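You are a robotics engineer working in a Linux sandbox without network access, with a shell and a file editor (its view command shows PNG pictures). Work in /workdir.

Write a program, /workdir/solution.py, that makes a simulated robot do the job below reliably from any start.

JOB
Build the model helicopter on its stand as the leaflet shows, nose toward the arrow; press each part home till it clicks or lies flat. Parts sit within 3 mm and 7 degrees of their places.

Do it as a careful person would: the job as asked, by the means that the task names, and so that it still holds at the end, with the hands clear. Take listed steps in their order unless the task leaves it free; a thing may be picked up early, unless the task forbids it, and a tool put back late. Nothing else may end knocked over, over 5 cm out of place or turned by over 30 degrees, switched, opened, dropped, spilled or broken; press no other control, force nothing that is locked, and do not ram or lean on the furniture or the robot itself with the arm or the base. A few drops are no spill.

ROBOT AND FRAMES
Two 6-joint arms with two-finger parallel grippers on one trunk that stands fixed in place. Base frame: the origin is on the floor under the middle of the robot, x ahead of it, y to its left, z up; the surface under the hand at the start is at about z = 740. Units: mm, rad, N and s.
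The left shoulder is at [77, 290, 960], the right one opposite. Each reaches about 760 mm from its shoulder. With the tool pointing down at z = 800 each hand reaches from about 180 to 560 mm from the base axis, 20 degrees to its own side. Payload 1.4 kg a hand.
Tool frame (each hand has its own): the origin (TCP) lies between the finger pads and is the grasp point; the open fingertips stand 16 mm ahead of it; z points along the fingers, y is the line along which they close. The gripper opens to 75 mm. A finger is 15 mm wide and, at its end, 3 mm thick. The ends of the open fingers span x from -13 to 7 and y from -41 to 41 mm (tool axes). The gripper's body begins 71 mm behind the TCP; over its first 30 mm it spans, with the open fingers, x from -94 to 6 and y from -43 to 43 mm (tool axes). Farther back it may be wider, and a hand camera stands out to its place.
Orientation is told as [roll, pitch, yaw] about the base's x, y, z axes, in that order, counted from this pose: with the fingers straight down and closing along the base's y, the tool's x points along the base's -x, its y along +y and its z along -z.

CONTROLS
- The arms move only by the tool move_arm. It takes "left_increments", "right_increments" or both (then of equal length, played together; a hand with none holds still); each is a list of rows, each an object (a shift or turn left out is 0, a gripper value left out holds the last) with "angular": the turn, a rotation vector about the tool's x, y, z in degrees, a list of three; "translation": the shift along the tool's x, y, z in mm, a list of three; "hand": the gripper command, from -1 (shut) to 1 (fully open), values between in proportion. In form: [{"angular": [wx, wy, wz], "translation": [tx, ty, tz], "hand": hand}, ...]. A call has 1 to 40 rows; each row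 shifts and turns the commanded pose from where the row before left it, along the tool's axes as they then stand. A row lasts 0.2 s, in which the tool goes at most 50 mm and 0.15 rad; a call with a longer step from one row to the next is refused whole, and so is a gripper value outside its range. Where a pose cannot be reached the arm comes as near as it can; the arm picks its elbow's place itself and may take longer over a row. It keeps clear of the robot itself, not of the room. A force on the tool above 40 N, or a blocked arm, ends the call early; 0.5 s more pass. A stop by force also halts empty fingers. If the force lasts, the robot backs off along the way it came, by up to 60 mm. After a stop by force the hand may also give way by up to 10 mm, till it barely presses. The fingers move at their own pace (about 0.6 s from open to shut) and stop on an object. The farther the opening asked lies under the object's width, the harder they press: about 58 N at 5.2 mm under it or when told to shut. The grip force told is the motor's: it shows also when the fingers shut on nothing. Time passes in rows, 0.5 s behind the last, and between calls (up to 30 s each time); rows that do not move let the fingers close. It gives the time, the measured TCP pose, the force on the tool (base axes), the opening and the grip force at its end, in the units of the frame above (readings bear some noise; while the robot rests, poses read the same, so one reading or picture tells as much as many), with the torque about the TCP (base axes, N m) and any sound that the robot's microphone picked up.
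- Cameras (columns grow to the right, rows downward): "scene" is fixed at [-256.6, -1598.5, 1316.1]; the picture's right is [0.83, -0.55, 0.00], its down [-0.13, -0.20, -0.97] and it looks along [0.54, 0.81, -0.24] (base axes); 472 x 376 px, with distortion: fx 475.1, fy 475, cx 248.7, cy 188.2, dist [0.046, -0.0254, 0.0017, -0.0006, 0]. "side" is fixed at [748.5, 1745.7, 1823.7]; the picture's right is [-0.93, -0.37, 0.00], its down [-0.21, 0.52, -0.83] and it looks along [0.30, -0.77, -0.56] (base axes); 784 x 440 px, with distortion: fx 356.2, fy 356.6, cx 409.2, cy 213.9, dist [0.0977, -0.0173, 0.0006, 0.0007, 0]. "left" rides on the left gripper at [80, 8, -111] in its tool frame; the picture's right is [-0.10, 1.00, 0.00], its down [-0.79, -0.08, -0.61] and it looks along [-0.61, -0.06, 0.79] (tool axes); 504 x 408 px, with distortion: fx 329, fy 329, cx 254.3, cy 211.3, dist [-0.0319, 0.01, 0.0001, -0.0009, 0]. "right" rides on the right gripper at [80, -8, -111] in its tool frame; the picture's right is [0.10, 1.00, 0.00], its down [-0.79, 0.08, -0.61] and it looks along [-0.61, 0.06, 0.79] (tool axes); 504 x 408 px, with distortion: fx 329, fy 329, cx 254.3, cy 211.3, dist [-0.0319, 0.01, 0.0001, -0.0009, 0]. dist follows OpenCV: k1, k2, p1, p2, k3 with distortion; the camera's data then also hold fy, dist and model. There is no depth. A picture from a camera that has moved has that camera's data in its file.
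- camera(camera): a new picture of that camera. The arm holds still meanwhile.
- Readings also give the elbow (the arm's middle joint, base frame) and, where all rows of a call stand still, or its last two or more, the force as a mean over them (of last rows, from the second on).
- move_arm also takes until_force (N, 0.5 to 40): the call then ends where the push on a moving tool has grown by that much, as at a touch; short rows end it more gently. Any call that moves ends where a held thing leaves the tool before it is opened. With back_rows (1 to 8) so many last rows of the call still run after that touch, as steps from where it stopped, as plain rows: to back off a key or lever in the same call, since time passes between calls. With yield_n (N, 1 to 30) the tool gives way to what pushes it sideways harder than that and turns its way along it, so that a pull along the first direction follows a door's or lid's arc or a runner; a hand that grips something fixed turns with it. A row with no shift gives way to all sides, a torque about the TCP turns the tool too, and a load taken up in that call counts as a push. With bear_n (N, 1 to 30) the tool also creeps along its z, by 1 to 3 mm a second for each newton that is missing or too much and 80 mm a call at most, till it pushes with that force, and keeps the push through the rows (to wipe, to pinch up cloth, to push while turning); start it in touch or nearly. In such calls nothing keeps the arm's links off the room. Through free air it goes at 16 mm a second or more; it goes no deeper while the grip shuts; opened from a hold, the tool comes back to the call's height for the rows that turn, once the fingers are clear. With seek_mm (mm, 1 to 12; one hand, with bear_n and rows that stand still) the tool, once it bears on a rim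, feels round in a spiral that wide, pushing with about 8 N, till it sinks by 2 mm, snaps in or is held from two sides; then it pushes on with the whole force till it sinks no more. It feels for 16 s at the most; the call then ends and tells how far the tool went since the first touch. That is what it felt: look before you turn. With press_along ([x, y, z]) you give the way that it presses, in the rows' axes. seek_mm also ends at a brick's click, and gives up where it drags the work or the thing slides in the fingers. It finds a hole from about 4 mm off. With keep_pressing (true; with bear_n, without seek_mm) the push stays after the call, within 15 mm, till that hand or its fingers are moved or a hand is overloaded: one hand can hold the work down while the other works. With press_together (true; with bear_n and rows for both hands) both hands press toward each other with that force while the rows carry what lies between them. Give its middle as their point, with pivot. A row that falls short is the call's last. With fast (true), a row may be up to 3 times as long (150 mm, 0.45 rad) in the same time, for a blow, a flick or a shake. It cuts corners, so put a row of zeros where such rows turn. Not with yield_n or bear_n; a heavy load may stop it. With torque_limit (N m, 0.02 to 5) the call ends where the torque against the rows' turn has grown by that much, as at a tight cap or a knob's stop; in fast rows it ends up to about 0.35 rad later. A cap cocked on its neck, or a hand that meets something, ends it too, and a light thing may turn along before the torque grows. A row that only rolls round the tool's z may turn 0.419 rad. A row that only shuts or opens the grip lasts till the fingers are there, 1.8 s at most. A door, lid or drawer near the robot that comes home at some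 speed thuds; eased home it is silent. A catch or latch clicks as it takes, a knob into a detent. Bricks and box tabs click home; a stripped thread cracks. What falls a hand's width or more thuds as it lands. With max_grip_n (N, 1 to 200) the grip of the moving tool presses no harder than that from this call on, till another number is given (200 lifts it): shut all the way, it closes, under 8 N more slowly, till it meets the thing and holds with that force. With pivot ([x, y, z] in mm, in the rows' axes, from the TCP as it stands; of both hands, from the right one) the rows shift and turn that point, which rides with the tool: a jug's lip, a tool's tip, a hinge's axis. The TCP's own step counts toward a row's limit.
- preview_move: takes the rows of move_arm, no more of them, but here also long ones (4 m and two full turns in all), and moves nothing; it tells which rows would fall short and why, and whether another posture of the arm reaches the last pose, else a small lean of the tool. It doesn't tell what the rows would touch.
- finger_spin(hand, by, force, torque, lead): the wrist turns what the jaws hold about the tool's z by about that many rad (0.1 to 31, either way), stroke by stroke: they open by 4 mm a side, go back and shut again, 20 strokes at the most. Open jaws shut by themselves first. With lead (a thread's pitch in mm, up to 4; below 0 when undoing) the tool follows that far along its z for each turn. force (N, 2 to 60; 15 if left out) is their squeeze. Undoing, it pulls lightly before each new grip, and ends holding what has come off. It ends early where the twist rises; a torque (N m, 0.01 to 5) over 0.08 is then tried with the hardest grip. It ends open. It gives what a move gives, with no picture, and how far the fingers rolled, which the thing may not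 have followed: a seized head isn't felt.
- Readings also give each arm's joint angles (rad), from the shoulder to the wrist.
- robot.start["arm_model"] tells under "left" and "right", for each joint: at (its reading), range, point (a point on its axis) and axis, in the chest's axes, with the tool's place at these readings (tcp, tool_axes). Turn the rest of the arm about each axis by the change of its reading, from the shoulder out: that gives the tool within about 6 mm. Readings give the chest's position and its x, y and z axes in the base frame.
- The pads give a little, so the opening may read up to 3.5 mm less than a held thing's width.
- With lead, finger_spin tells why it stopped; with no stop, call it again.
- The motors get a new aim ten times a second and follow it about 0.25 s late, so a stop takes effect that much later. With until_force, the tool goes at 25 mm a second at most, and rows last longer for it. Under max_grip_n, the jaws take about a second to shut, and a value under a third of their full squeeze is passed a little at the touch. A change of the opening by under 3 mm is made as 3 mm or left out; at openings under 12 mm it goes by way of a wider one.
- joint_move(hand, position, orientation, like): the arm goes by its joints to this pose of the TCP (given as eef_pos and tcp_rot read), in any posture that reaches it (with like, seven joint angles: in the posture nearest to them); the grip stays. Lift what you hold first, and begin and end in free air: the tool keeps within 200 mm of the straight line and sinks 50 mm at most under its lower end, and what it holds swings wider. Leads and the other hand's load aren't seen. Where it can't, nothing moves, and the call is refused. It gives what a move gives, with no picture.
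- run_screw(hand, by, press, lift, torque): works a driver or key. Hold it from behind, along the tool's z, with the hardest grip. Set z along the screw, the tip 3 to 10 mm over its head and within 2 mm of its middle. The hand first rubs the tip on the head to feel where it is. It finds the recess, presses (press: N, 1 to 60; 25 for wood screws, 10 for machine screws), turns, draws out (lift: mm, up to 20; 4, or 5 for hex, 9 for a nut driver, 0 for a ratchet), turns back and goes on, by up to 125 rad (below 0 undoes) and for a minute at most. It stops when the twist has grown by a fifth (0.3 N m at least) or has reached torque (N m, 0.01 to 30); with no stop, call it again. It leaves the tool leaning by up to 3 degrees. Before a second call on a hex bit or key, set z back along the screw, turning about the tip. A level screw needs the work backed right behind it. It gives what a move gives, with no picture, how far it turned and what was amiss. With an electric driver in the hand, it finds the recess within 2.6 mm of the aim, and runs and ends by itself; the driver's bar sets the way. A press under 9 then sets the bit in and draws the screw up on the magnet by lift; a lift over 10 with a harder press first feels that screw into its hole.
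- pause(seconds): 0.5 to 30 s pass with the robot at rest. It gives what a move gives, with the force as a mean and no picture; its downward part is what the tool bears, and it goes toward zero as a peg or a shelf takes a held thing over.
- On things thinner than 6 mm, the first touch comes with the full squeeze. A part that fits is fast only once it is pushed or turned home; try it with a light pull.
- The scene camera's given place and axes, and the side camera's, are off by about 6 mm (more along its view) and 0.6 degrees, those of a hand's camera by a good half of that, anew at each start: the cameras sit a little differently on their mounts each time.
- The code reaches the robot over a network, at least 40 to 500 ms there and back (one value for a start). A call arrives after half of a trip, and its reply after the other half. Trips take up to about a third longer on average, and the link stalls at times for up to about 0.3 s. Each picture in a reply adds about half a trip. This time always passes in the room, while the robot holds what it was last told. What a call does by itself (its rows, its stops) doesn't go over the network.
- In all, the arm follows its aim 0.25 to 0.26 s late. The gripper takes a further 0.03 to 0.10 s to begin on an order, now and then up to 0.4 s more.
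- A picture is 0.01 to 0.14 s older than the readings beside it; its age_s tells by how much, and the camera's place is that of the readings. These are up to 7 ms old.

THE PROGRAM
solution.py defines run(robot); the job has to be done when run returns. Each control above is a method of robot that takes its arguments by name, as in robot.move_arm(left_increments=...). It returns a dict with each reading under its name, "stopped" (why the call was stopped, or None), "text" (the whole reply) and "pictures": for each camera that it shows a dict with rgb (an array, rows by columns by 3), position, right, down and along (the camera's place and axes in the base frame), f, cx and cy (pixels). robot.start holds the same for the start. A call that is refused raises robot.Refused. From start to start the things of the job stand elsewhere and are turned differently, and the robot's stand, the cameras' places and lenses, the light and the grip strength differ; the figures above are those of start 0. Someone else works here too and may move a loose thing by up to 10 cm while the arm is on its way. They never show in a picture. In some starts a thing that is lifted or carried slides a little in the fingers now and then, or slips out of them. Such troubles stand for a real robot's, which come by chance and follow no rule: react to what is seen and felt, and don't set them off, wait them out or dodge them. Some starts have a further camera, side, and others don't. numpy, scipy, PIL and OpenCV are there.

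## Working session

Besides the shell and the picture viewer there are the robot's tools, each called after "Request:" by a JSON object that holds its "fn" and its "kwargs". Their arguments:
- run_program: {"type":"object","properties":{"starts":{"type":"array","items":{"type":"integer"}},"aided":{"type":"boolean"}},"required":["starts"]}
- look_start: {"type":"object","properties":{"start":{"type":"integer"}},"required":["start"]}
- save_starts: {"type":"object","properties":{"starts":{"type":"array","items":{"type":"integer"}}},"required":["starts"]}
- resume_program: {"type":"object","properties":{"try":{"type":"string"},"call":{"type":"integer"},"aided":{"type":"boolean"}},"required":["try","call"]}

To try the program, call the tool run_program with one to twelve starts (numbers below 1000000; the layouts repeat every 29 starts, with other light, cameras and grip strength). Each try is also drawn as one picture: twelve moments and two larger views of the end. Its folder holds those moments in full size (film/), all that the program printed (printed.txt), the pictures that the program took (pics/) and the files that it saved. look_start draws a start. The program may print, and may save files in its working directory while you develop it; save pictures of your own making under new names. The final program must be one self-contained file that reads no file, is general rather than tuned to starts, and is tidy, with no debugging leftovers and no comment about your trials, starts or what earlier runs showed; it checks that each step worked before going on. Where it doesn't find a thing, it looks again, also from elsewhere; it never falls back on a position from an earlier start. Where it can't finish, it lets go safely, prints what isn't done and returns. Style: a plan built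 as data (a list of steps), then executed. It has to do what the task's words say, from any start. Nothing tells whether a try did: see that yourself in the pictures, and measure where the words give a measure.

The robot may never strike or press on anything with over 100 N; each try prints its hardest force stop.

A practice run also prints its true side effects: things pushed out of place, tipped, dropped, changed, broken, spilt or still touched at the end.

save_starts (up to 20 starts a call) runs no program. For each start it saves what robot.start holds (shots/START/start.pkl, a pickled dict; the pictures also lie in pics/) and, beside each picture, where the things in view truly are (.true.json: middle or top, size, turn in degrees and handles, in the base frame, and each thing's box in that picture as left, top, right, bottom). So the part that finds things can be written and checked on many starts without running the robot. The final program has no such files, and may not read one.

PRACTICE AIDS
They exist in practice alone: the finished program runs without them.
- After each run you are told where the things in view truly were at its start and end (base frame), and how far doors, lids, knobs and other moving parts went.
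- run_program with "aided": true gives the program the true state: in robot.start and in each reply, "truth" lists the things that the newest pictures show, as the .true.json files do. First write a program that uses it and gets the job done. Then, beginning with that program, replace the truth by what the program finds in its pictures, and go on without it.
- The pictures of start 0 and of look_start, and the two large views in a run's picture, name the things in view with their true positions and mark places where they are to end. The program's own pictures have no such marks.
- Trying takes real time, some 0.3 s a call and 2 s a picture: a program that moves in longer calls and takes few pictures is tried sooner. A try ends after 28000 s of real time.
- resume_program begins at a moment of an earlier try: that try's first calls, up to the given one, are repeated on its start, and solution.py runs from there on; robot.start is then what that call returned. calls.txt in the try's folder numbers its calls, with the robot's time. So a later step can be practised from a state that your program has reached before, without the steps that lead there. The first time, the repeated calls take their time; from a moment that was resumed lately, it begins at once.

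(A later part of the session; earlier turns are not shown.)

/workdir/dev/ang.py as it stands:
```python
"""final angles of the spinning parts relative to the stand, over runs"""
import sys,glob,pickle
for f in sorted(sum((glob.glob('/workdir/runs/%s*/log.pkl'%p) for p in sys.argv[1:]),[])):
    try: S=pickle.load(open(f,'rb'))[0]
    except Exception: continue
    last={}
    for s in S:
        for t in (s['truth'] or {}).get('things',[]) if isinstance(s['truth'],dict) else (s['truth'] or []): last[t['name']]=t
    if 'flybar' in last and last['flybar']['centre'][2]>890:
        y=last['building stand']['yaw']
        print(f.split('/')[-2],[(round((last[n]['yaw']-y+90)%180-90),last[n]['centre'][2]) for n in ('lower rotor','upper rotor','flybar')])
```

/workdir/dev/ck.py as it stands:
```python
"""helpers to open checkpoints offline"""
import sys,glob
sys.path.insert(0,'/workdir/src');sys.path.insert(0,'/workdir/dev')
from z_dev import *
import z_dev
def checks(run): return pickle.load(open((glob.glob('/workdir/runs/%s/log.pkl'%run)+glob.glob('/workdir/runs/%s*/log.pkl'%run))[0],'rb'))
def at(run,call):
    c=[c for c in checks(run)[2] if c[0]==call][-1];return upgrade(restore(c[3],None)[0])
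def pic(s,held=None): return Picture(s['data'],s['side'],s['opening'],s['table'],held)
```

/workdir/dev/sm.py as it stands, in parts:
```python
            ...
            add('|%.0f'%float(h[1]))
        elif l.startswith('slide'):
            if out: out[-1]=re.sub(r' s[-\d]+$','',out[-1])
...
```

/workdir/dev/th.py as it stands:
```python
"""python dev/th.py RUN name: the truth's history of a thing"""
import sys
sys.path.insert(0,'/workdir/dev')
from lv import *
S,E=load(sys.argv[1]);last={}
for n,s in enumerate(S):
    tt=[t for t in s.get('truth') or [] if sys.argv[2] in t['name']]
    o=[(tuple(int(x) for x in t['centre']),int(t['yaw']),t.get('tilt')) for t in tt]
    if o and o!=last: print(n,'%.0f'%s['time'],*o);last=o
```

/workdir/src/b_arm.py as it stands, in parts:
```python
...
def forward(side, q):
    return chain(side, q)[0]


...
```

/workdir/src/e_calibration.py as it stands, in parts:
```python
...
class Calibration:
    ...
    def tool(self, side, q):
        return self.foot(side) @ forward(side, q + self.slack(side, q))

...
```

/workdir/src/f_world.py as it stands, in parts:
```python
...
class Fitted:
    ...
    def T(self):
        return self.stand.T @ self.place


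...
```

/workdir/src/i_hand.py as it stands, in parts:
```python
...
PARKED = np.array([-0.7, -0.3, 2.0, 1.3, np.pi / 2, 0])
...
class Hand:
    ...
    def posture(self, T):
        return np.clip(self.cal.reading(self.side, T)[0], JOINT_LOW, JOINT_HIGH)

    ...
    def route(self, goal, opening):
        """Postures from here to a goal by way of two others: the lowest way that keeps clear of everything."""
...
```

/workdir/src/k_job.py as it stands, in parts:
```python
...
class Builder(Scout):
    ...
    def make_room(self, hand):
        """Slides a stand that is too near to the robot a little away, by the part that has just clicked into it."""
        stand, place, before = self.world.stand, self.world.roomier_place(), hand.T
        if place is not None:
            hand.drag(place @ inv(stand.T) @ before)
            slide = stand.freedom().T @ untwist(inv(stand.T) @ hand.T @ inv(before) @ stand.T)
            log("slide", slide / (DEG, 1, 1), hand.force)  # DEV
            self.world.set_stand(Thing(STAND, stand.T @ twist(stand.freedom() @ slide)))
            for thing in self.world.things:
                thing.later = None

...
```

Request:
{"fn": "run_program", "kwargs": {"starts": [40,51,41,52,57,56,34,35,46,48], "aided": true}}

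```text
start 40: the program ran to its end; ended at 1959 s after 878 calls; force stops 0; side effects: none; picture: runs/038_start40/film.png
truly, at the start (base frame, mm): building stand middle [336.0, -1.0, 749.0], turned 162.0 degrees; flight battery middle [274.0, 200.0, 749.0], turned -106.0 degrees; swashplate middle [297.0, -209.0, 746.0], turned 68.0 degrees; lower rotor middle [618.0, 142.0, 747.0], turned -90.0 degrees; rotor spacer middle [549.0, -423.0, 749.0], turned 28.0 degrees; upper rotor middle [664.0, -141.0, 747.0], turned -77.0 degrees; landing gear middle [433.0, 211.0, 757.0], turned 48.0 degrees; helicopter frame middle [550.0, 203.0, 758.0], turned -84.0 degrees; motor middle [479.0, -136.0, 749.0], turned 38.0 degrees; motor middle [473.0, -338.0, 749.0], turned -92.0 degrees; main shaft middle [529.0, -184.0, 756.0], turned 86.0 degrees; receiver middle [295.0, -278.0, 749.0], turned 158.0 degrees; tail boom middle [505.0, -6.0, 757.0], turned 96.0 degrees; canopy middle [465.0, 416.0, 761.0], turned -33.0 degrees; flybar middle [571.0, -72.0, 749.0], turned -92.0 degrees; shaft block middle [572.0, -280.0, 755.0], turned -90.0 degrees
truly, at the end (base frame, mm): building stand middle [371.0, 3.0, 749.0], turned 144.0 degrees; flight battery middle [430.0, -41.0, 797.0], turned 144.0 degrees; swashplate middle [371.0, 3.0, 838.0], turned -33.0 degrees; lower rotor middle [371.0, 3.0, 851.0], turned -156.0 degrees; rotor spacer middle [371.0, 3.0, 867.0], turned -27.0 degrees; upper rotor middle [371.0, 2.0, 883.0], turned -62.0 degrees; landing gear middle [371.0, 3.0, 769.0], turned -36.0 degrees; helicopter frame middle [375.0, 0.0, 798.0], turned 144.0 degrees; motor middle [347.0, 20.0, 806.0], turned 38.0 degrees; motor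 middle [394.0, -14.0, 806.0], turned -80.0 degrees; main shaft middle [371.0, 3.0, 846.0], turned -142.0 degrees; receiver middle [322.0, 38.0, 797.0], turned 144.0 degrees; tail boom middle [253.0, 88.0, 813.0], turned 144.0 degrees; canopy middle [445.0, -51.0, 810.0], turned 144.0 degrees; flybar middle [371.0, 3.0, 900.0], turned 145.0 degrees; dust cover middle [265.0, -750.0, 779.0], turned -90.0 degrees
The helicopter is built.
368 MB, cpu 267, time 1959, calls 878, pictures 160

start 51: the program ran to its end; ended at 1952 s after 966 calls; force stops 0; side effects: none; picture: runs/038_start51/film.png
truly, at the start (base frame, mm): building stand middle [395.0, 27.0, 749.0], turned 8.0 degrees; flight battery middle [637.0, 401.0, 749.0], turned -162.0 degrees; swashplate middle [638.0, -348.0, 746.0], turned -111.0 degrees; lower rotor middle [676.0, 129.0, 747.0], turned -94.0 degrees; rotor spacer middle [463.0, -97.0, 749.0], turned -85.0 degrees; upper rotor middle [678.0, -216.0, 747.0], turned 179.0 degrees; landing gear middle [413.0, 190.0, 757.0], turned -172.0 degrees; helicopter frame middle [608.0, 207.0, 758.0], turned -90.0 degrees; motor middle [341.0, -228.0, 749.0], turned -1.0 degrees; motor middle [432.0, -291.0, 749.0], turned 176.0 degrees; main shaft middle [513.0, -322.0, 756.0], turned -138.0 degrees; receiver middle [421.0, -225.0, 749.0], turned -109.0 degrees; tail boom middle [419.0, -145.0, 757.0], turned 1.0 degrees; canopy middle [517.0, 363.0, 761.0], turned 176.0 degrees; flybar middle [575.0, -86.0, 749.0], turned 135.0 degrees; shaft block middle [622.0, -280.0, 755.0], turned -90.0 degrees
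truly, at the end (base frame, mm): building stand middle [428.0, 28.0, 749.0], turned 7.0 degrees; flight battery middle [356.0, 21.0, 797.0], turned -174.0 degrees; swashplate middle [428.0, 28.0, 838.0], turned -61.0 degrees; lower rotor middle [428.0, 28.0, 851.0], turned -110.0 degrees; rotor spacer middle [428.0, 28.0, 867.0], turned -108.0 degrees; upper rotor middle [428.0, 29.0, 883.0], turned 160.0 degrees; landing gear middle [428.0, 28.0, 769.0], turned -173.0 degrees; helicopter frame middle [423.0, 28.0, 798.0], turned 6.0 degrees; motor middle [457.0, 31.0, 806.0], turned -83.0 degrees; motor middle [400.0, 25.0, 806.0], turned 142.0 degrees; main shaft middle [428.0, 28.0, 846.0], turned -69.0 degrees; receiver middle [488.0, 35.0, 797.0], turned -174.0 degrees; tail boom middle [573.0, 44.0, 813.0], turned 6.0 degrees; canopy middle [337.0, 18.0, 810.0], turned 5.0 degrees; flybar middle [428.0, 28.0, 900.0], turned 6.0 degrees; dust cover middle [315.0, -750.0, 779.0], turned -90.0 degrees
The helicopter is built.
272 MB, cpu 164, time 1952, calls 966, pictures 157

start 41: the program ran to its end; ended at 1961 s after 1017 calls; force stops 0; side effects: none; picture: runs/038_start41/film.png
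truly, at the start (base frame, mm): building stand middle [525.0, 140.0, 749.0], turned -90.0 degrees; flight battery middle [587.0, 557.0, 749.0], turned -29.0 degrees; swashplate middle [412.0, 213.0, 746.0], turned -156.0 degrees; lower rotor middle [677.0, 275.0, 747.0], turned -90.0 degrees; rotor spacer middle [443.0, -3.0, 749.0], turned 132.0 degrees; upper rotor middle [706.0, -52.0, 747.0], turned -89.0 degrees; landing gear middle [418.0, 451.0, 757.0], turned 10.0 degrees; helicopter frame middle [604.0, 362.0, 758.0], turned -80.0 degrees; motor middle [459.0, -95.0, 749.0], turned -78.0 degrees; motor middle [511.0, -270.0, 749.0], turned 17.0 degrees; main shaft middle [393.0, 79.0, 756.0], turned -2.0 degrees; receiver middle [419.0, -191.0, 749.0], turned -68.0 degrees; tail boom middle [550.0, -119.0, 765.0], turned -83.0 degrees; canopy middle [458.0, 342.0, 761.0], turned -92.0 degrees; flybar middle [620.0, 40.0, 749.0], turned -105.0 degrees; dust cover middle [315.0, -600.0, 779.0], turned -90.0 degrees
truly, at the end (base frame, mm): building stand middle [525.0, 140.0, 749.0], turned -90.0 degrees; flight battery middle [525.0, 213.0, 798.0], turned 90.0 degrees; swashplate middle [525.0, 140.0, 838.0], turned 166.0 degrees; lower rotor middle [525.0, 140.0, 851.0], turned -29.0 degrees; rotor spacer middle [525.0, 140.0, 867.0], turned 80.0 degrees; upper rotor middle [525.0, 140.0, 883.0], turned -115.0 degrees; landing gear middle [525.0, 140.0, 769.0], turned -89.0 degrees; helicopter frame middle [525.0, 145.0, 798.0], turned -90.0 degrees; motor middle [525.0, 169.0, 806.0], turned -57.0 degrees; motor middle [525.0, 111.0, 806.0], turned -149.0 degrees; main shaft middle [525.0, 140.0, 846.0], turned 46.0 degrees; receiver middle [525.0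, 80.0, 797.0], turned -90.0 degrees; tail boom middle [524.0, -5.0, 813.0], turned -91.0 degrees; canopy middle [525.0, 232.0, 810.0], turned -90.0 degrees; flybar middle [525.0, 140.0, 900.0], turned -91.0 degrees; dust cover middle [315.0, -600.0, 779.0], turned -90.0 degrees
The helicopter is built.
265 MB, cpu 319, time 1961, calls 1017, pictures 173

start 52: the program ran to its end; ended at 1724 s after 852 calls; force stops 0; side effects: none; picture: runs/038_start52/film.png
truly, at the start (base frame, mm): building stand middle [475.0, -10.0, 749.0], turned -90.0 degrees; flight battery middle [351.0, 182.0, 749.0], turned -22.0 degrees; swashplate middle [266.0, -30.0, 746.0], turned 20.0 degrees; lower rotor middle [627.0, 125.0, 747.0], turned -90.0 degrees; rotor spacer middle [374.0, -128.0, 749.0], turned -127.0 degrees; upper rotor middle [655.0, -203.0, 747.0], turned -81.0 degrees; landing gear middle [458.0, 184.0, 757.0], turned -69.0 degrees; helicopter frame middle [574.0, 178.0, 758.0], turned -90.0 degrees; motor middle [479.0, -311.0, 749.0], turned 130.0 degrees; motor middle [370.0, 79.0, 749.0], turned -82.0 degrees; main shaft middle [200.0, -306.0, 756.0], turned 158.0 degrees; receiver middle [419.0, -229.0, 749.0], turned -174.0 degrees; tail boom middle [509.0, -155.0, 760.0], turned -96.0 degrees; canopy middle [405.0, 305.0, 761.0], turned 8.0 degrees; flybar middle [584.0, -102.0, 749.0], turned -95.0 degrees; dust cover middle [265.0, -750.0, 779.0], turned -90.0 degrees
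truly, at the end (base frame, mm): building stand middle [475.0, -10.0, 749.0], turned -90.0 degrees; flight battery middle [475.0, 64.0, 797.0], turned -91.0 degrees; swashplate middle [475.0, -10.0, 838.0], turned 172.0 degrees; lower rotor middle [475.0, -10.0, 851.0], turned -29.0 degrees; rotor spacer middle [475.0, -9.0, 867.0], turned -97.0 degrees; upper rotor middle [475.0, -9.0, 883.0], turned 66.0 degrees; landing gear middle [475.0, -10.0, 769.0], turned -89.0 degrees; helicopter frame middle [475.0, -5.0, 798.0], turned -90.0 degrees; motor middle [475.0, -39.0, 806.0], turned -90.0 degrees; motor middle [475.0, 19.0, 806.0], turned 149.0 degrees; main shaft middle [475.0, -10.0, 846.0], turned -44.0 degrees; receiver middle [475.0, -70.0, 797.0], turned -90.0 degrees; tail boom middle [474.0, -155.0, 813.0], turned -91.0 degrees; canopy middle [476.0, 82.0, 810.0], turned -90.0 degrees; flybar middle [475.0, -10.0, 900.0], turned -90.0 degrees; dust cover middle [265.0, -750.0, 779.0], turned -90.0 degrees
The helicopter is built.
280 MB, cpu 186, time 1724, calls 852, pictures 151

start 57: the program ran to its end; ended at 1647 s after 887 calls; force stops 0; side effects: none; picture: runs/038_start57/film.png
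truly, at the start (base frame, mm): building stand middle [541.0, 156.0, 749.0], turned -90.0 degrees; flight battery middle [495.0, 504.0, 749.0], turned 149.0 degrees; swashplate middle [437.0, -39.0, 746.0], turned -67.0 degrees; lower rotor middle [674.0, 260.0, 747.0], turned -91.0 degrees; rotor spacer middle [483.0, 21.0, 749.0], turned -87.0 degrees; upper rotor middle [710.0, -64.0, 747.0], turned -105.0 degrees; landing gear middle [353.0, 257.0, 757.0], turned -60.0 degrees; helicopter frame middle [408.0, 401.0, 758.0], turned -164.0 degrees; motor middle [418.0, 120.0, 749.0], turned -25.0 degrees; motor middle [518.0, -114.0, 749.0], turned 147.0 degrees; main shaft middle [517.0, -192.0, 756.0], turned 120.0 degrees; receiver middle [532.0, -66.0, 749.0], turned -92.0 degrees; tail boom middle [317.0, 68.0, 757.0], turned 132.0 degrees; canopy middle [597.0, 573.0, 761.0], turned 125.0 degrees; flybar middle [628.0, 92.0, 749.0], turned -87.0 degrees; dust cover middle [315.0, -600.0, 779.0], turned -90.0 degrees
truly, at the end (base frame, mm): building stand middle [541.0, 156.0, 749.0], turned -90.0 degrees; flight battery middle [542.0, 229.0, 797.0], turned -92.0 degrees; swashplate middle [541.0, 156.0, 838.0], turned -52.0 degrees; lower rotor middle [541.0, 156.0, 851.0], turned -30.0 degrees; rotor spacer middle [541.0, 157.0, 867.0], turned -78.0 degrees; upper rotor middle [541.0, 156.0, 883.0], turned -116.0 degrees; landing gear middle [541.0, 156.0, 769.0], turned 89.0 degrees; helicopter frame middle [541.0, 161.0, 798.0], turned -91.0 degrees; motor middle [540.0, 127.0, 806.0], turned -152.0 degrees; motor middle [541.0, 185.0, 806.0], turned 90.0 degrees; main shaft middle [541.0, 156.0, 846.0], turned 45.0 degrees; receiver middle [540.0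, 96.0, 797.0], turned 89.0 degrees; tail boom middle [539.0, 11.0, 813.0], turned -90.0 degrees; canopy middle [542.0, 248.0, 810.0], turned -90.0 degrees; flybar middle [541.0, 156.0, 900.0], turned -91.0 degrees; dust cover middle [315.0, -600.0, 779.0], turned -90.0 degrees
The helicopter is built.
357 MB, cpu 206, time 1647, calls 887, pictures 156

start 56: the program ran to its end; ended at 1399 s after 703 calls; force stops 0; side effects: none; picture: runs/038_start56/film.png
truly, at the start (base frame, mm): building stand middle [396.0, -79.0, 749.0], turned -180.0 degrees; flight battery middle [546.0, 75.0, 749.0], turned -11.0 degrees; swashplate middle [486.0, -325.0, 746.0], turned -85.0 degrees; lower rotor middle [677.0, -25.0, 747.0], turned -90.0 degrees; rotor spacer middle [549.0, -151.0, 749.0], turned 104.0 degrees; upper rotor middle [696.0, -346.0, 747.0], turned -93.0 degrees; landing gear middle [370.0, 83.0, 757.0], turned 174.0 degrees; helicopter frame middle [620.0, 37.0, 758.0], turned -87.0 degrees; motor middle [605.0, -338.0, 749.0], turned 129.0 degrees; motor middle [499.0, -441.0, 749.0], turned -80.0 degrees; main shaft middle [358.0, -269.0, 756.0], turned -54.0 degrees; receiver middle [443.0, -306.0, 749.0], turned 40.0 degrees; tail boom middle [501.0, -206.0, 757.0], turned -174.0 degrees; canopy middle [546.0, 320.0, 761.0], turned 127.0 degrees; flybar middle [609.0, -220.0, 749.0], turned -101.0 degrees; dust cover middle [315.0, -900.0, 779.0], turned -90.0 degrees
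truly, at the end (base frame, mm): building stand middle [399.0, -79.0, 749.0], turned -179.0 degrees; flight battery middle [472.0, -77.0, 797.0], turned 0.0 degrees; swashplate middle [399.0, -79.0, 838.0], turned 24.0 degrees; lower rotor middle [416.0, 62.0, 747.0], turned 174.0 degrees; rotor spacer middle [549.0, -151.0, 749.0], turned 104.0 degrees; upper rotor middle [696.0, -346.0, 747.0], turned -93.0 degrees; landing gear middle [399.0, -79.0, 769.0], turned -178.0 degrees; helicopter frame middle [404.0, -79.0, 798.0], turned -178.0 degrees; motor middle [428.0, -78.0, 806.0], turned -89.0 degrees; motor middle [370.0, -80.0, 806.0], turned -89.0 degrees; main shaft middle [399.0, -79.0, 846.0], turned 154.0 degrees; receiver middle [339.0, -81.0, 797.0], turned 1.0 degrees; tail boom middle [254.0, -83.0, 813.0], turned -178.0 degrees; canopy middle [490.0, -77.0, 810.0], turned -179.0 degrees; flybar middle [609.0, -220.0, 749.0], turned -101.0 degrees
Stopped: the left hand cannot get to where it is needed
While standing clear: the left hand cannot get to where it is needed
Not done: fit the lower rotor; fit the spacer; fit the upper rotor; fit the flybar
255 MB, cpu 275, time 1398, calls 703, pictures 126

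start 34: the program ran to its end; ended at 1826 s after 936 calls; force stops 0; side effects: none; picture: runs/038_start34/film.png
truly, at the start (base frame, mm): building stand middle [512.0, -97.0, 749.0], turned 105.0 degrees; flight battery middle [659.0, 330.0, 749.0], turned -68.0 degrees; swashplate middle [627.0, -9.0, 746.0], turned -63.0 degrees; lower rotor middle [677.0, 75.0, 747.0], turned -90.0 degrees; rotor spacer middle [393.0, -183.0, 749.0], turned -115.0 degrees; upper rotor middle [717.0, -217.0, 747.0], turned -84.0 degrees; landing gear middle [368.0, 144.0, 757.0], turned -105.0 degrees; helicopter frame middle [566.0, 188.0, 758.0], turned -76.0 degrees; motor middle [621.0, -111.0, 749.0], turned -63.0 degrees; motor middle [509.0, -264.0, 749.0], turned -87.0 degrees; main shaft middle [301.0, -251.0, 756.0], turned -131.0 degrees; receiver middle [626.0, -253.0, 749.0], turned -2.0 degrees; tail boom middle [529.0, -378.0, 765.0], turned -58.0 degrees; canopy middle [408.0, 286.0, 761.0], turned -43.0 degrees; flybar middle [365.0, -75.0, 749.0], turned 111.0 degrees; shaft block middle [622.0, -330.0, 755.0], turned -90.0 degrees
truly, at the end (base frame, mm): building stand middle [512.0, -97.0, 749.0], turned 105.0 degrees; flight battery middle [531.0, -167.0, 797.0], turned -75.0 degrees; swashplate middle [512.0, -97.0, 838.0], turned 157.0 degrees; lower rotor middle [512.0, -97.0, 851.0], turned 157.0 degrees; rotor spacer middle [512.0, -97.0, 867.0], turned 163.0 degrees; upper rotor middle [512.0, -97.0, 883.0], turned 79.0 degrees; landing gear middle [512.0, -97.0, 769.0], turned -76.0 degrees; helicopter frame middle [513.0, -102.0, 798.0], turned 105.0 degrees; motor middle [504.0, -69.0, 806.0], turned 89.0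 degrees; motor middle [520.0, -125.0, 806.0], turned -91.0 degrees; main shaft middle [512.0, -97.0, 846.0], turned -151.0 degrees; receiver middle [496.0, -39.0, 797.0], turned 105.0 degrees; tail boom middle [473.0, 43.0, 813.0], turned 106.0 degrees; canopy middle [536.0, -186.0, 810.0], turned 105.0 degrees; flybar middle [512.0, -97.0, 900.0], turned 104.0 degrees; dust cover middle [315.0, -800.0, 779.0], turned -90.0 degrees
The helicopter is built.
274 MB, cpu 244, time 1826, calls 936, pictures 164

start 35: the program ran to its end; ended at 1663 s after 897 calls; force stops 0; side effects: none; picture: runs/038_start35/film.png
truly, at the start (base frame, mm): building stand middle [514.0, 154.0, 749.0], turned -90.0 degrees; flight battery middle [430.0, 457.0, 749.0], turned -149.0 degrees; swashplate middle [547.0, -185.0, 746.0], turned -60.0 degrees; lower rotor middle [677.0, 225.0, 747.0], turned -90.0 degrees; rotor spacer middle [566.0, -74.0, 749.0], turned 32.0 degrees; upper rotor middle [700.0, -105.0, 747.0], turned -95.0 degrees; landing gear middle [324.0, 327.0, 757.0], turned 116.0 degrees; helicopter frame middle [614.0, 243.0, 758.0], turned -89.0 degrees; motor middle [371.0, -151.0, 749.0], turned 32.0 degrees; motor middle [320.0, -70.0, 749.0], turned 90.0 degrees; main shaft middle [473.0, -171.0, 756.0], turned -147.0 degrees; receiver middle [581.0, -263.0, 749.0], turned -54.0 degrees; tail boom middle [450.0, -315.0, 757.0], turned 171.0 degrees; canopy middle [326.0, 154.0, 761.0], turned 23.0 degrees; flybar middle [326.0, 25.0, 749.0], turned -53.0 degrees; dust cover middle [315.0, -650.0, 779.0], turned -90.0 degrees
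truly, at the end (base frame, mm): building stand middle [514.0, 154.0, 749.0], turned -90.0 degrees; flight battery middle [515.0, 227.0, 797.0], turned -90.0 degrees; swashplate middle [515.0, 154.0, 838.0], turned -67.0 degrees; lower rotor middle [515.0, 154.0, 851.0], turned -27.0 degrees; rotor spacer middle [515.0, 154.0, 867.0], turned -106.0 degrees; upper rotor middle [514.0, 154.0, 883.0], turned -115.0 degrees; landing gear middle [514.0, 154.0, 769.0], turned 90.0 degrees; helicopter frame middle [514.0, 159.0, 798.0], turned -90.0 degrees; motor middle [514.0, 125.0, 806.0], turned -119.0 degrees; motor middle [515.0, 183.0, 806.0], turned 88.0 degrees; main shaft middle [514.0, 154.0, 846.0], turned 105.0 degrees; receiver middle [514.0, 94.0, 797.0], turned -89.0 degrees; tail boom middle [514.0, 9.0, 813.0], turned -90.0 degrees; canopy middle [515.0, 246.0, 810.0], turned -90.0 degrees; flybar middle [514.0, 154.0, 900.0], turned 90.0 degrees; dust cover middle [315.0, -650.0, 779.0], turned -90.0 degrees
The helicopter is built.
239 MB, cpu 204, time 1663, calls 897, pictures 157

start 46: the program ran to its end; ended at 1718 s after 844 calls; force stops 0; side effects: none; picture: runs/038_start46/film.png
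truly, at the start (base frame, mm): building stand middle [421.0, 35.0, 749.0], turned 165.0 degrees; flight battery middle [374.0, 276.0, 749.0], turned -162.0 degrees; swashplate middle [638.0, -79.0, 746.0], turned 169.0 degrees; lower rotor middle [677.0, 125.0, 747.0], turned -90.0 degrees; rotor spacer middle [409.0, -233.0, 749.0], turned 71.0 degrees; upper rotor middle [715.0, -198.0, 747.0], turned -98.0 degrees; landing gear middle [493.0, 216.0, 757.0], turned 24.0 degrees; helicopter frame middle [608.0, 222.0, 758.0], turned -91.0 degrees; motor middle [634.0, 0.0, 749.0], turned 98.0 degrees; motor middle [436.0, -168.0, 749.0], turned 131.0 degrees; main shaft middle [434.0, -330.0, 756.0], turned -142.0 degrees; receiver middle [505.0, -384.0, 749.0], turned 168.0 degrees; tail boom middle [536.0, -271.0, 765.0], turned -87.0 degrees; canopy middle [419.0, 426.0, 761.0], turned -73.0 degrees; flybar middle [540.0, -121.0, 749.0], turned -37.0 degrees; dust cover middle [315.0, -750.0, 779.0], turned -90.0 degrees
truly, at the end (base frame, mm): building stand middle [419.0, 38.0, 749.0], turned 163.0 degrees; flight battery middle [490.0, 16.0, 797.0], turned 163.0 degrees; swashplate middle [419.0, 38.0, 838.0], turned -86.0 degrees; lower rotor middle [419.0, 39.0, 851.0], turned -155.0 degrees; rotor spacer middle [419.0, 39.0, 867.0], turned 96.0 degrees; upper rotor middle [419.0, 39.0, 883.0], turned 138.0 degrees; landing gear middle [419.0, 38.0, 769.0], turned -17.0 degrees; helicopter frame middle [424.0, 37.0, 798.0], turned 163.0 degrees; motor middle [392.0, 47.0, 806.0], turned -19.0 degrees; motor middle [447.0, 30.0, 806.0], turned 75.0 degrees; main shaft middle [419.0, 38.0, 846.0], turned -61.0 degrees; receiver middle [362.0, 56.0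, 797.0], turned 162.0 degrees; tail boom middle [281.0, 82.0, 813.0], turned 163.0 degrees; canopy middle [507.0, 11.0, 810.0], turned 163.0 degrees; flybar middle [419.0, 38.0, 900.0], turned -21.0 degrees; dust cover middle [315.0, -750.0, 779.0], turned -90.0 degrees
The helicopter is built.
251 MB, cpu 216, time 1718, calls 844, pictures 140

start 48: the program ran to its end; ended at 1790 s after 954 calls; force stops 0; side effects: none; picture: runs/038_start48/film.png
truly, at the start (base frame, mm): building stand middle [525.0, -60.0, 749.0], turned -90.0 degrees; flight battery middle [570.0, 317.0, 749.0], turned -120.0 degrees; swashplate middle [415.0, 58.0, 746.0], turned 56.0 degrees; lower rotor middle [677.0, 75.0, 747.0], turned -90.0 degrees; rotor spacer middle [408.0, -250.0, 749.0], turned 147.0 degrees; upper rotor middle [685.0, -246.0, 747.0], turned -87.0 degrees; landing gear middle [319.0, 103.0, 757.0], turned 52.0 degrees; helicopter frame middle [615.0, 135.0, 758.0], turned -90.0 degrees; motor middle [364.0, -181.0, 749.0], turned 65.0 degrees; motor middle [413.0, -301.0, 749.0], turned -45.0 degrees; main shaft middle [545.0, -258.0, 756.0], turned 22.0 degrees; receiver middle [623.0, -124.0, 749.0], turned 81.0 degrees; tail boom middle [494.0, -410.0, 757.0], turned -63.0 degrees; canopy middle [345.0, 319.0, 761.0], turned -125.0 degrees; flybar middle [451.0, -47.0, 749.0], turned 91.0 degrees; shaft block middle [622.0, -330.0, 755.0], turned -90.0 degrees
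truly, at the end (base frame, mm): building stand middle [525.0, -60.0, 749.0], turned -90.0 degrees; flight battery middle [526.0, 13.0, 798.0], turned 89.0 degrees; swashplate middle [525.0, -60.0, 838.0], turned 178.0 degrees; lower rotor middle [525.0, -60.0, 851.0], turned -33.0 degrees; upper rotor middle [525.0, -60.0, 883.0], turned 63.0 degrees; landing gear middle [525.0, -60.0, 769.0], turned 90.0 degrees; helicopter frame middle [525.0, -55.0, 798.0], turned -91.0 degrees; motor middle [524.0, -89.0, 806.0], turned 105.0 degrees; motor middle [525.0, -31.0, 806.0], turned 166.0 degrees; main shaft middle [525.0, -60.0, 846.0], turned 180.0 degrees; receiver middle [524.0, -120.0, 797.0], turned 89.0 degrees; tail boom middle [522.0, -205.0, 813.0], turned -92.0 degrees; canopy middle [527.0, 32.0, 810.0], turned -91.0 degrees; flybar middle [525.0, -60.0, 900.0], turned -90.0 degrees; dust cover middle [315.0, -800.0, 779.0], turned -90.0 degrees
The helicopter is built.
259 MB, cpu 210, time 1790, calls 954, pictures 162
```

```bash
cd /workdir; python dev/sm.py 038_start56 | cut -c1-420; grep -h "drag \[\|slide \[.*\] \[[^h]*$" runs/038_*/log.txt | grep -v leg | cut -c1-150
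```

```text
##### 038_start56
96 route cost 5.51 0.87
135 search upper rotor
  253 drag [26.8 -8.7 -0.1] [-6.6  0.7  2. ]
  256 drag [23.7 -9.5  0.1] [-6.1 -2.1  2.7]
  259 drag [16.5 -8.5  0.2] [-7.3 -0.1  2.9]
  262 drag [11.1 -7.1  0.3] [-10.9   3.2   2.2]
  265 drag [-1.7 -2.6  0.5] [-9.2  3.1  2.7]
  269 slide [-17.2  35.9   4. ] [ 1.1 -1.8  1.1]
  350 drag [33.8 -0.9  0.1] [-9.   2.4  2.4]
  354 drag [31.7 -1.3 -0.1] [-10.6  -1.    2.4]
  357 drag [10.1 -2.9  0.4] [-9.1 -0.9  2.2]
  359 drag [-1.3 -2.8  0.9] [-11.8   0.8   1.9]
  363 slide [-0.9 34.6  2.4] [ 2.7 -2.4  1.3]
  379 drag [34.1  1.7  0. ] [-8.3 -0.6  3.8]
  382 drag [32.2  2.4  0.1] [-10.1   1.9   6. ]
  385 drag [28.7  3.4  0.4] [-11.8   1.7   8.2]
  389 slide [ 1.  -0.7 -2.1] [-0.9  0.5  2.2]Traceback (most recent call last):
  File "/workdir/dev/sm.py", line 19, in <module>
    add('s%.0f'%float(h[1]))
                      ~^^^
TypeError: 'NoneType' object is not subscriptable
```

```bash
cd /workdir; sed -i "s/elif l.startswith('slide'):/elif l.startswith('slide') and h:/" dev/sm.py; sed -i 's/log("slide", slide \/ (DEG, 1, 1)/log("dragged", slide \/ (DEG, 1, 1)/' src/k_job.py; python dev/sm.py 038_start56 | cut -c1-420; tail -n 25 runs/038_start56/log.txt | cut -c1-250
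```

```text
##### 038_start56
96 route cost 5.51 0.87
135 search upper rotor
218/62 landing gear r+4w29 r+4w29: q0.76
268/104 landing gear r+4w29: |9 L1 s5 P35 h3.0
310/129 landing gear r+4w29: |8 L1 P35 h3.4
344/151 landing gear r+7w29: SLID(0.37 0.65 457 [0 -5.4 0 0.2 0 2.2]) |9 L3 s6 SNAP P18 h1.6 {drag [34.1 1.7 0] [-8.3 -0.6 3.8]} {drag [32.2 2.4 0.1] [-10.1 1.9 6]} {drag [28.7 3.4 0.4] [-11.8 1.7 8.2]} SLID(0.37 0.65 457 [0 -5.4 0 0.2 0 2.2]) {stand moved} R[0 0 0.1 0.3 0 0.9] q 0.68 0.77
393/179 frame l+35w13 l+35w13: {route cost 7.05 0.68} {> left hand OOR: row 10 (row 10: the arm would meet the robot's body; short by 9.0 mm and } {route cost 1.83 0.79} {> left hand OOR: row 1 (row 1: the arm would meet the robot's body; short by 5.0 mm and 0.} {route cost 1.71 0.78} {> left hand OOR: row 1 (row 1: the arm would meet the robot's body; short by 6.0 mm and 0.} {TROUBLE the left hand cannot get to wher
421/183 frame r+50w13 r+50w13 r+0w32 r+0w32: q0.68
450/197 frame r+50w12 r+0w32 r+0w32:
473/211 frame r+0w32 r+0w32: q0.76
497/226 frame r+0w31: |3 SNAP P18 h0.9 R[-0.2 0.3 0 -0.1 -0.1 0.1] q 0.68 0.73
527/247 motor r+40w18 r-50w18: q0.63
551/262 motor r-49w17: |9 L1 s2 SNAP P18 h-0.5 R[0.6 0.7 0 -0.1 -0.7 -1.2] q 0.69 0.84
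588/284 motor r+35s18w18 r-54w18: q0.68
619/299 motor r-55w17: |10 L2 s1 SNAP P18 h0.5 R[0.3 0.1 0 0.1 -0.5 -1.1] q 0.73 0.82
664/326 receiver r+0w21 r+0w21: q0.75
688/339 receiver r+0w21: |6 L1 s2 SNAP P18 h0.8 R[-0.5 0.1 0 1 0.1 2] q 0.69 0.83
719/361 battery l+25w23 l+25w23: {route cost 5.98 0.66} q0.88
756/375 battery l+24w23: |5 L5 s-0 P8 h-0.7 R[0.6 -1.3 -1.5 1.1 -0.3 1.2] q 0.59 0.88
795/401 main shaft l+56/t43w5 l-70w5: q0.55
828/416 main shaft l-65w4: |25 L1 s2 SNAP P18 h1.8 R[2 -1 0 0.8 1.4 -1.2] q 0.66 0.67
881/443 canopy l+25w46 l+25w46: q0.55
906/456 canopy l+25w46: |8 s2 SNAP P18 h0.7 R[0 -1.4 -0.2 1 -0.1 -0.4] q 0.50 0.73
945/479 tail boom r+34/t-34w5 r+56/t55w5 r+10w15 r+10w15: {route cost 9.84 0.96} q0.65
992/498 tail boom r+55/t54w5 r+10w15 r+10w15:
1016/513 tail boom r+10w15 r+10w15: q0.69
1040/525 tail boom r+9w15: {> stopped in row 4 (right hand): the held thing left the tool} {DROPPED} {find tail boom 0.43 0.18 0.07 0.08 0.16 0.14 0.15 0.09 0.10 0.04 [411.8 -236.2 748.8]} {find tail boom 0.54 0.18 0.17 0.16 0.19 0.12 0.09 [411.8 -236.2 748.8]}
1050/530 tail boom r+34/t-34w5 r+56/t55w5 r+10w15 r+10w15: q0.63
1085/545 tail boom r+56/t55w5 r+10w15 r+10w15:
1110/560 tail boom r+10w15 r+10w15: q0.71
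1132/571 tail boom r+9w15: |9 L8 s2 SNAP P18 h0.3 R[0.4 -0.9 -0.1 1.7 0.5 2.8] q 0.69 0.65
1179/600 swashplate r+0w24 r+0w24: q0.43
1205/614 swashplate r+0w22: |61 s1 P8 h0.8 R[1.4 1 0 0.1 -0.7 -0.9] q 0.58 0.87
1255/654 lower rotor l-59/t-59s23w1 l-59/t-59s24w1 r+4w17 r+4w17: {route cost 6.06 0.51} q0.68
1300/668 lower rotor l-59/t-59s24w0 r+4w17 r+4w17: {route cost 26.93 0.58}
1333/684 lower rotor r+10w17 r+10w17: {route cost 15.19 0.83} {> left hand OOR: row 6 (row 6: the arm can't take that pose from this posture; short by 21} {route cost 4.59 0.81} {> left hand OOR: row 2 (row 2: joint 4 at its end (1 is at the shoulder); short by 9.0 mm } {route cost 4.59 0.81} {> left hand OOR: row 1 (row 1: joint 4 at its end (1 is at the shoulder); short by 8.0 mm } {TROUBLE the left hand cannot get
1354/688 lower rotor r+10w17 r+10w17: {route cost 4.59 0.74} {> left hand OOR: row 1 (row 1: joint 4 at its end (1 is at the shoulder); short by 10.0 mm} {route cost 4.59 0.74} {> left hand OOR: row 1 (row 1: joint 4 at its end (1 is at the shoulder); short by 13.0 mm} {route cost 4.59 0.74} {> left hand OOR: row 1 (row 1: joint 4 at its end (1 is at the shoulder); short by 13.0 mm} {TROUBLE the left hand cannot get 
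1365/691 lower rotor r+10w17 r+10w17: {route cost 4.42 0.74} {> left hand OOR: row 1 (row 1: joint 4 at its end (1 is at the shoulder); short by 15.0 mm} {route cost 4.42 0.74} {> left hand OOR: row 1 (row 1: joint 4 at its end (1 is at the shoulder); short by 14.0 mm} {route cost 3.7 0.5} {> left hand OOR: row 1 (row 1: joint 4 at its end (1 is at the shoulder); short by 14.0 mm} {TROUBLE the left hand cannot get to
1376/694 lower rotor r+10w17 r+10w17: {route cost 3.7 0.5} {> left hand OOR: row 1 (row 1: joint 4 at its end (1 is at the shoulder); short by 15.0 mm} {route cost 3.7 0.5} {> left hand OOR: row 1 (row 1: joint 4 at its end (1 is at the shoulder); short by 15.0 mm} {route cost 3.7 0.5} {> left hand OOR: row 1 (row 1: joint 4 at its end (1 is at the shoulder); short by 14.0 mm} {TROUBLE the left hand cannot get to whe
1384/697 lower rotor r+10w17 r+10w17: {route cost 3.7 0.82} {> left hand OOR: row 1 (row 1: joint 4 at its end (1 is at the shoulder); short by 14.0 mm} {route cost 3.7 0.5} {> left hand OOR: row 1 (row 1: joint 4 at its end (1 is at the shoulder); short by 16.0 mm} {route cost 3.7 1.09} {> left hand OOR: row 1 (row 1: joint 4 at its end (1 is at the shoulder); short by 15.0 mm} {TROUBLE the left hand cannot get to w
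 1376 TROUBLE the left hand cannot get to where it is needed
 1376 CHECK 694
 1376 == lower rotor r+10w17 r+10w17
 1376 route cost 3.7 0.5
 1380    > left hand OOR: row 1 (row 1: joint 4 at its end (1 is at the shoulder); short by 15.0 mm and 0.07 rad)
 1380 route cost 3.7 0.5
 1382    > left hand OOR: row 1 (row 1: joint 4 at its end (1 is at the shoulder); short by 15.0 mm and 0.07 rad)
 1382 route cost 3.7 0.5
 1384    > left hand OOR: row 1 (row 1: joint 4 at its end (1 is at the shoulder); short by 14.0 mm and 0.07 rad)
 1384 TROUBLE the left hand cannot get to where it is needed
 1384 CHECK 697
 1384 == lower rotor r+10w17 r+10w17
 1384 route cost 3.7 0.82
 1388    > left hand OOR: row 1 (row 1: joint 4 at its end (1 is at the shoulder); short by 14.0 mm and 0.07 rad)
 1388 route cost 3.7 0.5
 1390    > left hand OOR: row 1 (row 1: joint 4 at its end (1 is at the shoulder); short by 16.0 mm and 0.07 rad)
 1390 route cost 3.7 1.09
 1392    > left hand OOR: row 1 (row 1: joint 4 at its end (1 is at the shoulder); short by 15.0 mm and 0.087 rad)
 1392 TROUBLE the left hand cannot get to where it is needed
 1392 route cost 3.7 0.5
 1394    > left hand OOR: row 1 (row 1: joint 4 at its end (1 is at the shoulder); short by 16.0 mm and 0.07 rad)
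 1394 route cost 3.7 0.5
 1396    > left hand OOR: row 1 (row 1: joint 4 at its end (1 is at the shoulder); short by 17.0 mm and 0.087 rad)
 1396 route cost 3.7 0.5
 1398    > left hand OOR: row 1 (row 1: joint 4 at its end (1 is at the shoulder); short by 17.0 mm and 0.087 rad)
```

```bash
cd /workdir; export OMP_NUM_THREADS=1; grep -n "OOR" runs/038_*/log.txt | grep -v start56 | cut -c1-200 | head -20; grep "OOR" runs/038_start56/log.txt | head -6 | cut -c1-250; python - <<'E'
import sys;sys.path.insert(0,'dev')
from ck import *
np.set_printoptions(precision=2,suppress=True,linewidth=200)
for call in (684,688,697):
    b=at('038_start56',call);h=b.hands['left'];print(call,h.q,h.aim,h.T[:3,3],h.bias)
    for q in h.route(h.posture(b.cal.tool('left',PARKED)),h.opening)[:14 if call==684 else 4]: print('   ',q,forward('left',q)[:3,3].round())
E
grep -n "left_joint\|left joints" runs/038_start56/calls.txt | tail -3; sed -n 684,690p runs/038_start56/calls.txt | cut -c1-300
```

```text
runs/038_start34/log.txt:337: 1487    > left hand OOR: row 7 (row 7: the arm would meet the robot's body; short by 11.0 mm and 0.0 rad)
runs/038_start46/log.txt:133:  540    > left hand OOR: row 10 (row 10: joint 4 at its end (1 is at the shoulder); short by 9.0 mm and 0.035 rad)
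  418    > left hand OOR: row 10 (row 10: the arm would meet the robot's body; short by 9.0 mm and 0.07 rad)
  420    > left hand OOR: row 1 (row 1: the arm would meet the robot's body; short by 5.0 mm and 0.087 rad)
  421    > left hand OOR: row 1 (row 1: the arm would meet the robot's body; short by 6.0 mm and 0.105 rad)
 1347    > left hand OOR: row 6 (row 6: the arm can't take that pose from this posture; short by 21.0 mm and 0.105 rad)
 1350    > left hand OOR: row 2 (row 2: joint 4 at its end (1 is at the shoulder); short by 9.0 mm and 0.017 rad)
 1354    > left hand OOR: row 1 (row 1: joint 4 at its end (1 is at the shoulder); short by 8.0 mm and 0.017 rad)
684 [ 0.1   1.25  0.97  1.01  0.53 -0.03] [ 0.09  1.24  0.97  1.02  0.52 -0.03] [482.45 113.14 785.39] [ 0.  0. -0.  0. -0. -0.]
    0 route cost 15.19 0.83
    [ 0.09  1.21  1.01  1.01  0.55 -0.04] [486. 122. 796.]
    [ 0.08  1.16  1.05  1.02  0.58 -0.04] [484. 129. 805.]
    [ 0.07  1.11  1.09  1.02  0.6  -0.05] [481. 136. 814.]
    [ 0.06  1.07  1.14  1.02  0.63 -0.05] [478. 143. 822.]
    [ 0.05  1.02  1.18  1.02  0.65 -0.06] [475. 149. 830.]
    [ 0.04  0.97  1.22  1.02  0.67 -0.06] [471. 156. 838.]
    [ 0.03  0.93  1.26  1.02  0.7  -0.07] [466. 163. 846.]
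    [ 0.02  0.88  1.3   1.02  0.72 -0.07] [461. 170. 853.]
    [ 0.01  0.83  1.34  1.03  0.75 -0.07] [455. 177. 861.]
    [-0.    0.79  1.38  1.03  0.77 -0.08] [449. 184. 868.]
    [-0.01  0.74  1.42  1.03  0.8  -0.08] [442. 191. 874.]
    [-0.02  0.7   1.46  1.03  0.82 -0.09] [435. 197. 880.]
    [-0.03  0.65  1.51  1.03  0.85 -0.09] [427. 204. 886.]
    [-0.04  0.6   1.55  1.03  0.87 -0.1 ] [419. 210. 892.]
688 [ 2.84 -0.5   1.61  2.98  2.13  2.61] [ 2.84 -0.5   1.61  2.98  2.12  2.61] [ 153.9   255.41 1193.63] [ 0.  0. -0.  0. -0. -0.]
    0 route cost 4.59 0.74
    [ 2.84 -0.49  1.61  2.91  2.15  2.59] [ 140.  250. 1182.]
    [ 2.85 -0.49  1.61  2.83  2.17  2.56] [ 126.  243. 1173.]
    [ 2.85 -0.48  1.61  2.76  2.19  2.53] [ 112.  236. 1164.]
    [ 2.86 -0.47  1.61  2.68  2.22  2.5 ] [  97.  229. 1157.]
697 [-2.95 -0.51  1.69  2.9   1.79  2.83] [-2.95 -0.51  1.69  2.91  1.79  2.83] [ 128.73  259.09 1166.18] [ 0.  0. -0.  0. -0. -0.]
    0 route cost 3.7 0.82
    [-2.93 -0.5   1.7   2.84  1.78  2.76] [ 116.  268. 1154.]
    [-2.91 -0.49  1.71  2.77  1.78  2.69] [ 104.  273. 1144.]
    [-2.89 -0.48  1.72  2.7   1.78  2.62] [  92.  279. 1135.]
    [-2.87 -0.47  1.73  2.63  1.77  2.55] [  79.  285. 1126.]
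684 1333.0 s camera
685 1345.2 s move_arm
686 1347.0 s move_arm
687 1350.3 s move_arm
688 1353.5 s move_arm
689 1358.7 s move_arm
690 1362.0 s move_arm
```

```bash
cd /workdir; export OMP_NUM_THREADS=1; python dev/sm.py 038_start34 swash | cut -c1-420;  python dev/th.py 038_start34 "lower rotor" | tail -8; python dev/ang.py 038
```

```text
##### 038_start34
1268/632 swashplate l+45w24 l+45w24 r-19w24 r-19w24: q0.92
1303/648 swashplate l+44w23 r-19w24 r-19w24:
1330/666 swashplate r-19w24 r-19w24: q0.58
1365/681 swashplate r-20w23: |59 s1 P8 h0.5 R[-0.1 1.5 0 -0.1 0 0.7] q 0.72 0.77
1420/719 lower rotor l+62/t59s23w1 l+62/t59s24w1 r+19w17 r+19w17: q0.96
1453/733 lower rotor l+67/t63s24w0 r+19w17 r+19w17: {> left hand OOR: row 7 (row 7: the arm would meet the robot's body; short by 11.0 mm and 0}
1488/752 lower rotor r+19w17 r+19w17: q0.74
1521/767 lower rotor r+20w16: |46 s3 P23 h0.7 R[-2.5 -0.2 -4.4 0.9 -0.2 1.5] q 0.68 0.85
1578/802 spacer r-19w14 r-19w14: {not there} {find spacer 0.38 0.42 0.23 0.09 0.20 [324.2 -150.3 757.5]}
1588/805 spacer: {TROUBLE no way was found to bring the spacer to its place} {search spacer} {find spacer 0.63 0.45 0.26 0.30 0.22 0.22 0.30 0.28 [323.5 -152.5 740]}
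1619/805 spacer r-19w14 r-19w14: q0.57
1640/831 spacer r-19w13: |35 s1 P8 h0.5 R[0 -0.9 0 -0.1 0.2 -0.6] q 0.71 0.85
1684/863 upper rotor r-14w17 r-14w17: q0.62
1708/876 upper rotor r-15w16: |16 s2 P8 h2.1 R[-0.6 -0.3 -0.5 0.6 -0.1 2.7] q 0.72 0.70
1747/900 flybar r-29w15 r-29w15: q0.63
1781/913 flybar r-30w14: |4 s2 SNAP P13 h1.2 R[0.1 -1.6 -0.5 -0.1 -0.3 -0.9] q 0.73 0.91
132 1470 ((377, -298, 772), -122, 19)
133 1488 ((374, -302, 747), -125, 0)
136 1519 ((373, -301, 747), -125, 0)
137 1528 ((512, -126, 950), 162, 0)
138 1531 ((513, -96, 918), 165, 0)
139 1578 ((512, -97, 851), 161, 0)
152 1684 ((512, -97, 851), 158, 0)
158 1747 ((512, -97, 851), 157, 0)
038_start34 [(52, 851.0), (-26, 883.0), (-1, 900.0)]
038_start35 [(63, 851.0), (-25, 883.0), (0, 900.0)]
038_start40 [(60, 851.0), (-26, 883.0), (1, 900.0)]
038_start41 [(61, 851.0), (-25, 883.0), (-1, 900.0)]
038_start46 [(42, 851.0), (-25, 883.0), (-4, 900.0)]
038_start48 [(57, 851.0), (-27, 883.0), (0, 900.0)]
038_start51 [(63, 851.0), (-27, 883.0), (-1, 900.0)]
038_start52 [(61, 851.0), (-24, 883.0), (0, 900.0)]
038_start57 [(60, 851.0), (-26, 883.0), (-1, 900.0)]
```

```bash
cd /workdir; export OMP_NUM_THREADS=1; python dev/sm.py 038_start46 swash | cut -c1-420;  python dev/th.py 038_start46 "lower rotor" | tail -8; python dev/th.py 038_start46 "building stand" | tail -8; awk '$1>=1536 && $1<=1580' runs/038_start34/log.txt | cut -c1-150
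```

```text
##### 038_start46
1110/525 swashplate r+35w24 r+35w24: q0.78
1146/541 swashplate r+34w22 l-4w24 l-4w24:
1173/557 swashplate l-4w24 l-4w24: q0.71
1216/573 swashplate l-4w22: |60 s0 P8 h0.0 R[2 0 0 0 -0.1 -0.4] q 0.69 0.90
1276/612 lower rotor l+60/t59s24w1 l+60/t59s23w1 l-4w17 l-4w17: q0.97
1315/626 lower rotor l+63/t61s23w0 l+0w17 l+0w17:
1337/639 lower rotor l-4w17 l-4w17: q0.73
1378/658 lower rotor l-4w16: |50 s2 P8 h1.9 R[-0.4 0.8 -0.1 -1.3 -0.1 2.8] q 0.71 0.78
1433/694 spacer r+14w14 r+14w14: q0.49
1472/711 spacer r+15w13: |34 s2 P8 h1.3 R[-1.1 0 0 0.3 -0.3 0.5] q 0.68 0.76
1519/740 upper rotor r+59/t-59s24w1 r+59/t-59s23w1 r-10w17 r-10w17: q0.96
1551/754 upper rotor r+60/t-60s23w0 r-10w17 r-10w17:
1580/769 upper rotor r-10w17 r-10w17: {route cost 2.3 0.5} q0.71
1608/784 upper rotor r-10w16: |17 s2 P8 h2.2 R[0.2 -1.2 0.5 1.5 -0.2 3.3] q 0.64 0.77
1647/807 flybar r+14w15 r+14w15: q0.77
1674/822 flybar r+14w14: |4 s3 SNAP P13 h2.7 R[-1.2 -0.4 -4.1 0.5 0 2.1] q 0.57 0.87
107 1321 ((514, 202, 797), -61, 22)
108 1324 ((521, 179, 766), -63, 22)
109 1337 ((520, 175, 747), -70, 0)
112 1376 ((521, 175, 747), -70, 0)
113 1383 ((422, 62, 949), -134, 0)
114 1386 ((419, 37, 919), -137, 0)
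115 1433 ((419, 38, 851), -137, 0)
127 1580 ((419, 39, 851), -155, 0)
0 10 ((421, 35, 749), 165, 0)
46 494 ((420, 38, 749), 163, 0)
48 556 ((419, 38, 749), 163, 0)
 1540 land [-0.1  0.1 -0. ] [-0.8  0.1 46.3] h 46.32 F [-0.  -0.3  0.3]
 1558 low [ 0.1 -0.2 -0.1] [-0.7  0.5  1.9] h 2.63 F [-0.9 -0.1  2.7]
 1560 slide [ 0.   0.  -0.1] [-1.4  0.6  1. ] h 2.97 F [0.7 0.5 8. ]
 1563 press 8 [ 0.   0.  -0.1] [-1.4  0.5  1. ] h 2.85 F [-0.5 -0.3  7.5]
 1565 press 13 [-0.2  0.3 -0. ] [-1.8  0.2 -0.1] h 3.22 F [-1.  -0.6 13.4]
 1568 press 18 [-0.3  0.1  0.2] [-2.1  0.  -0.8] h 3.58 F [-0.8 -0.4 17.4]
 1570 press 23 [-0.8  0.7  0.1] [-4.1 -2.3 -4.2] h 1.48 F [-1.3 -0.6 22.6]
 1574 relaxed [ 0.  -0.2  0.1] [-0.4  0.4  0.7] h 0.74 F [-3.1 -1.4 -0.3]
 1578    model [ 0.1 -0.1  0.6 -1.  -0.3 -0.2] q 0.68 1298
 1578    locate lower rotor [-2.5 -0.2 -4.4  0.9 -0.2  1.5] q 0.85 283
 1578 RESULT lower rotor [-2.5 -0.2 -4.4  0.9 -0.2  1.5] q 0.68 0.85
 1578 CHECK 802
 1578 == spacer r-19w14 r-19w14
```

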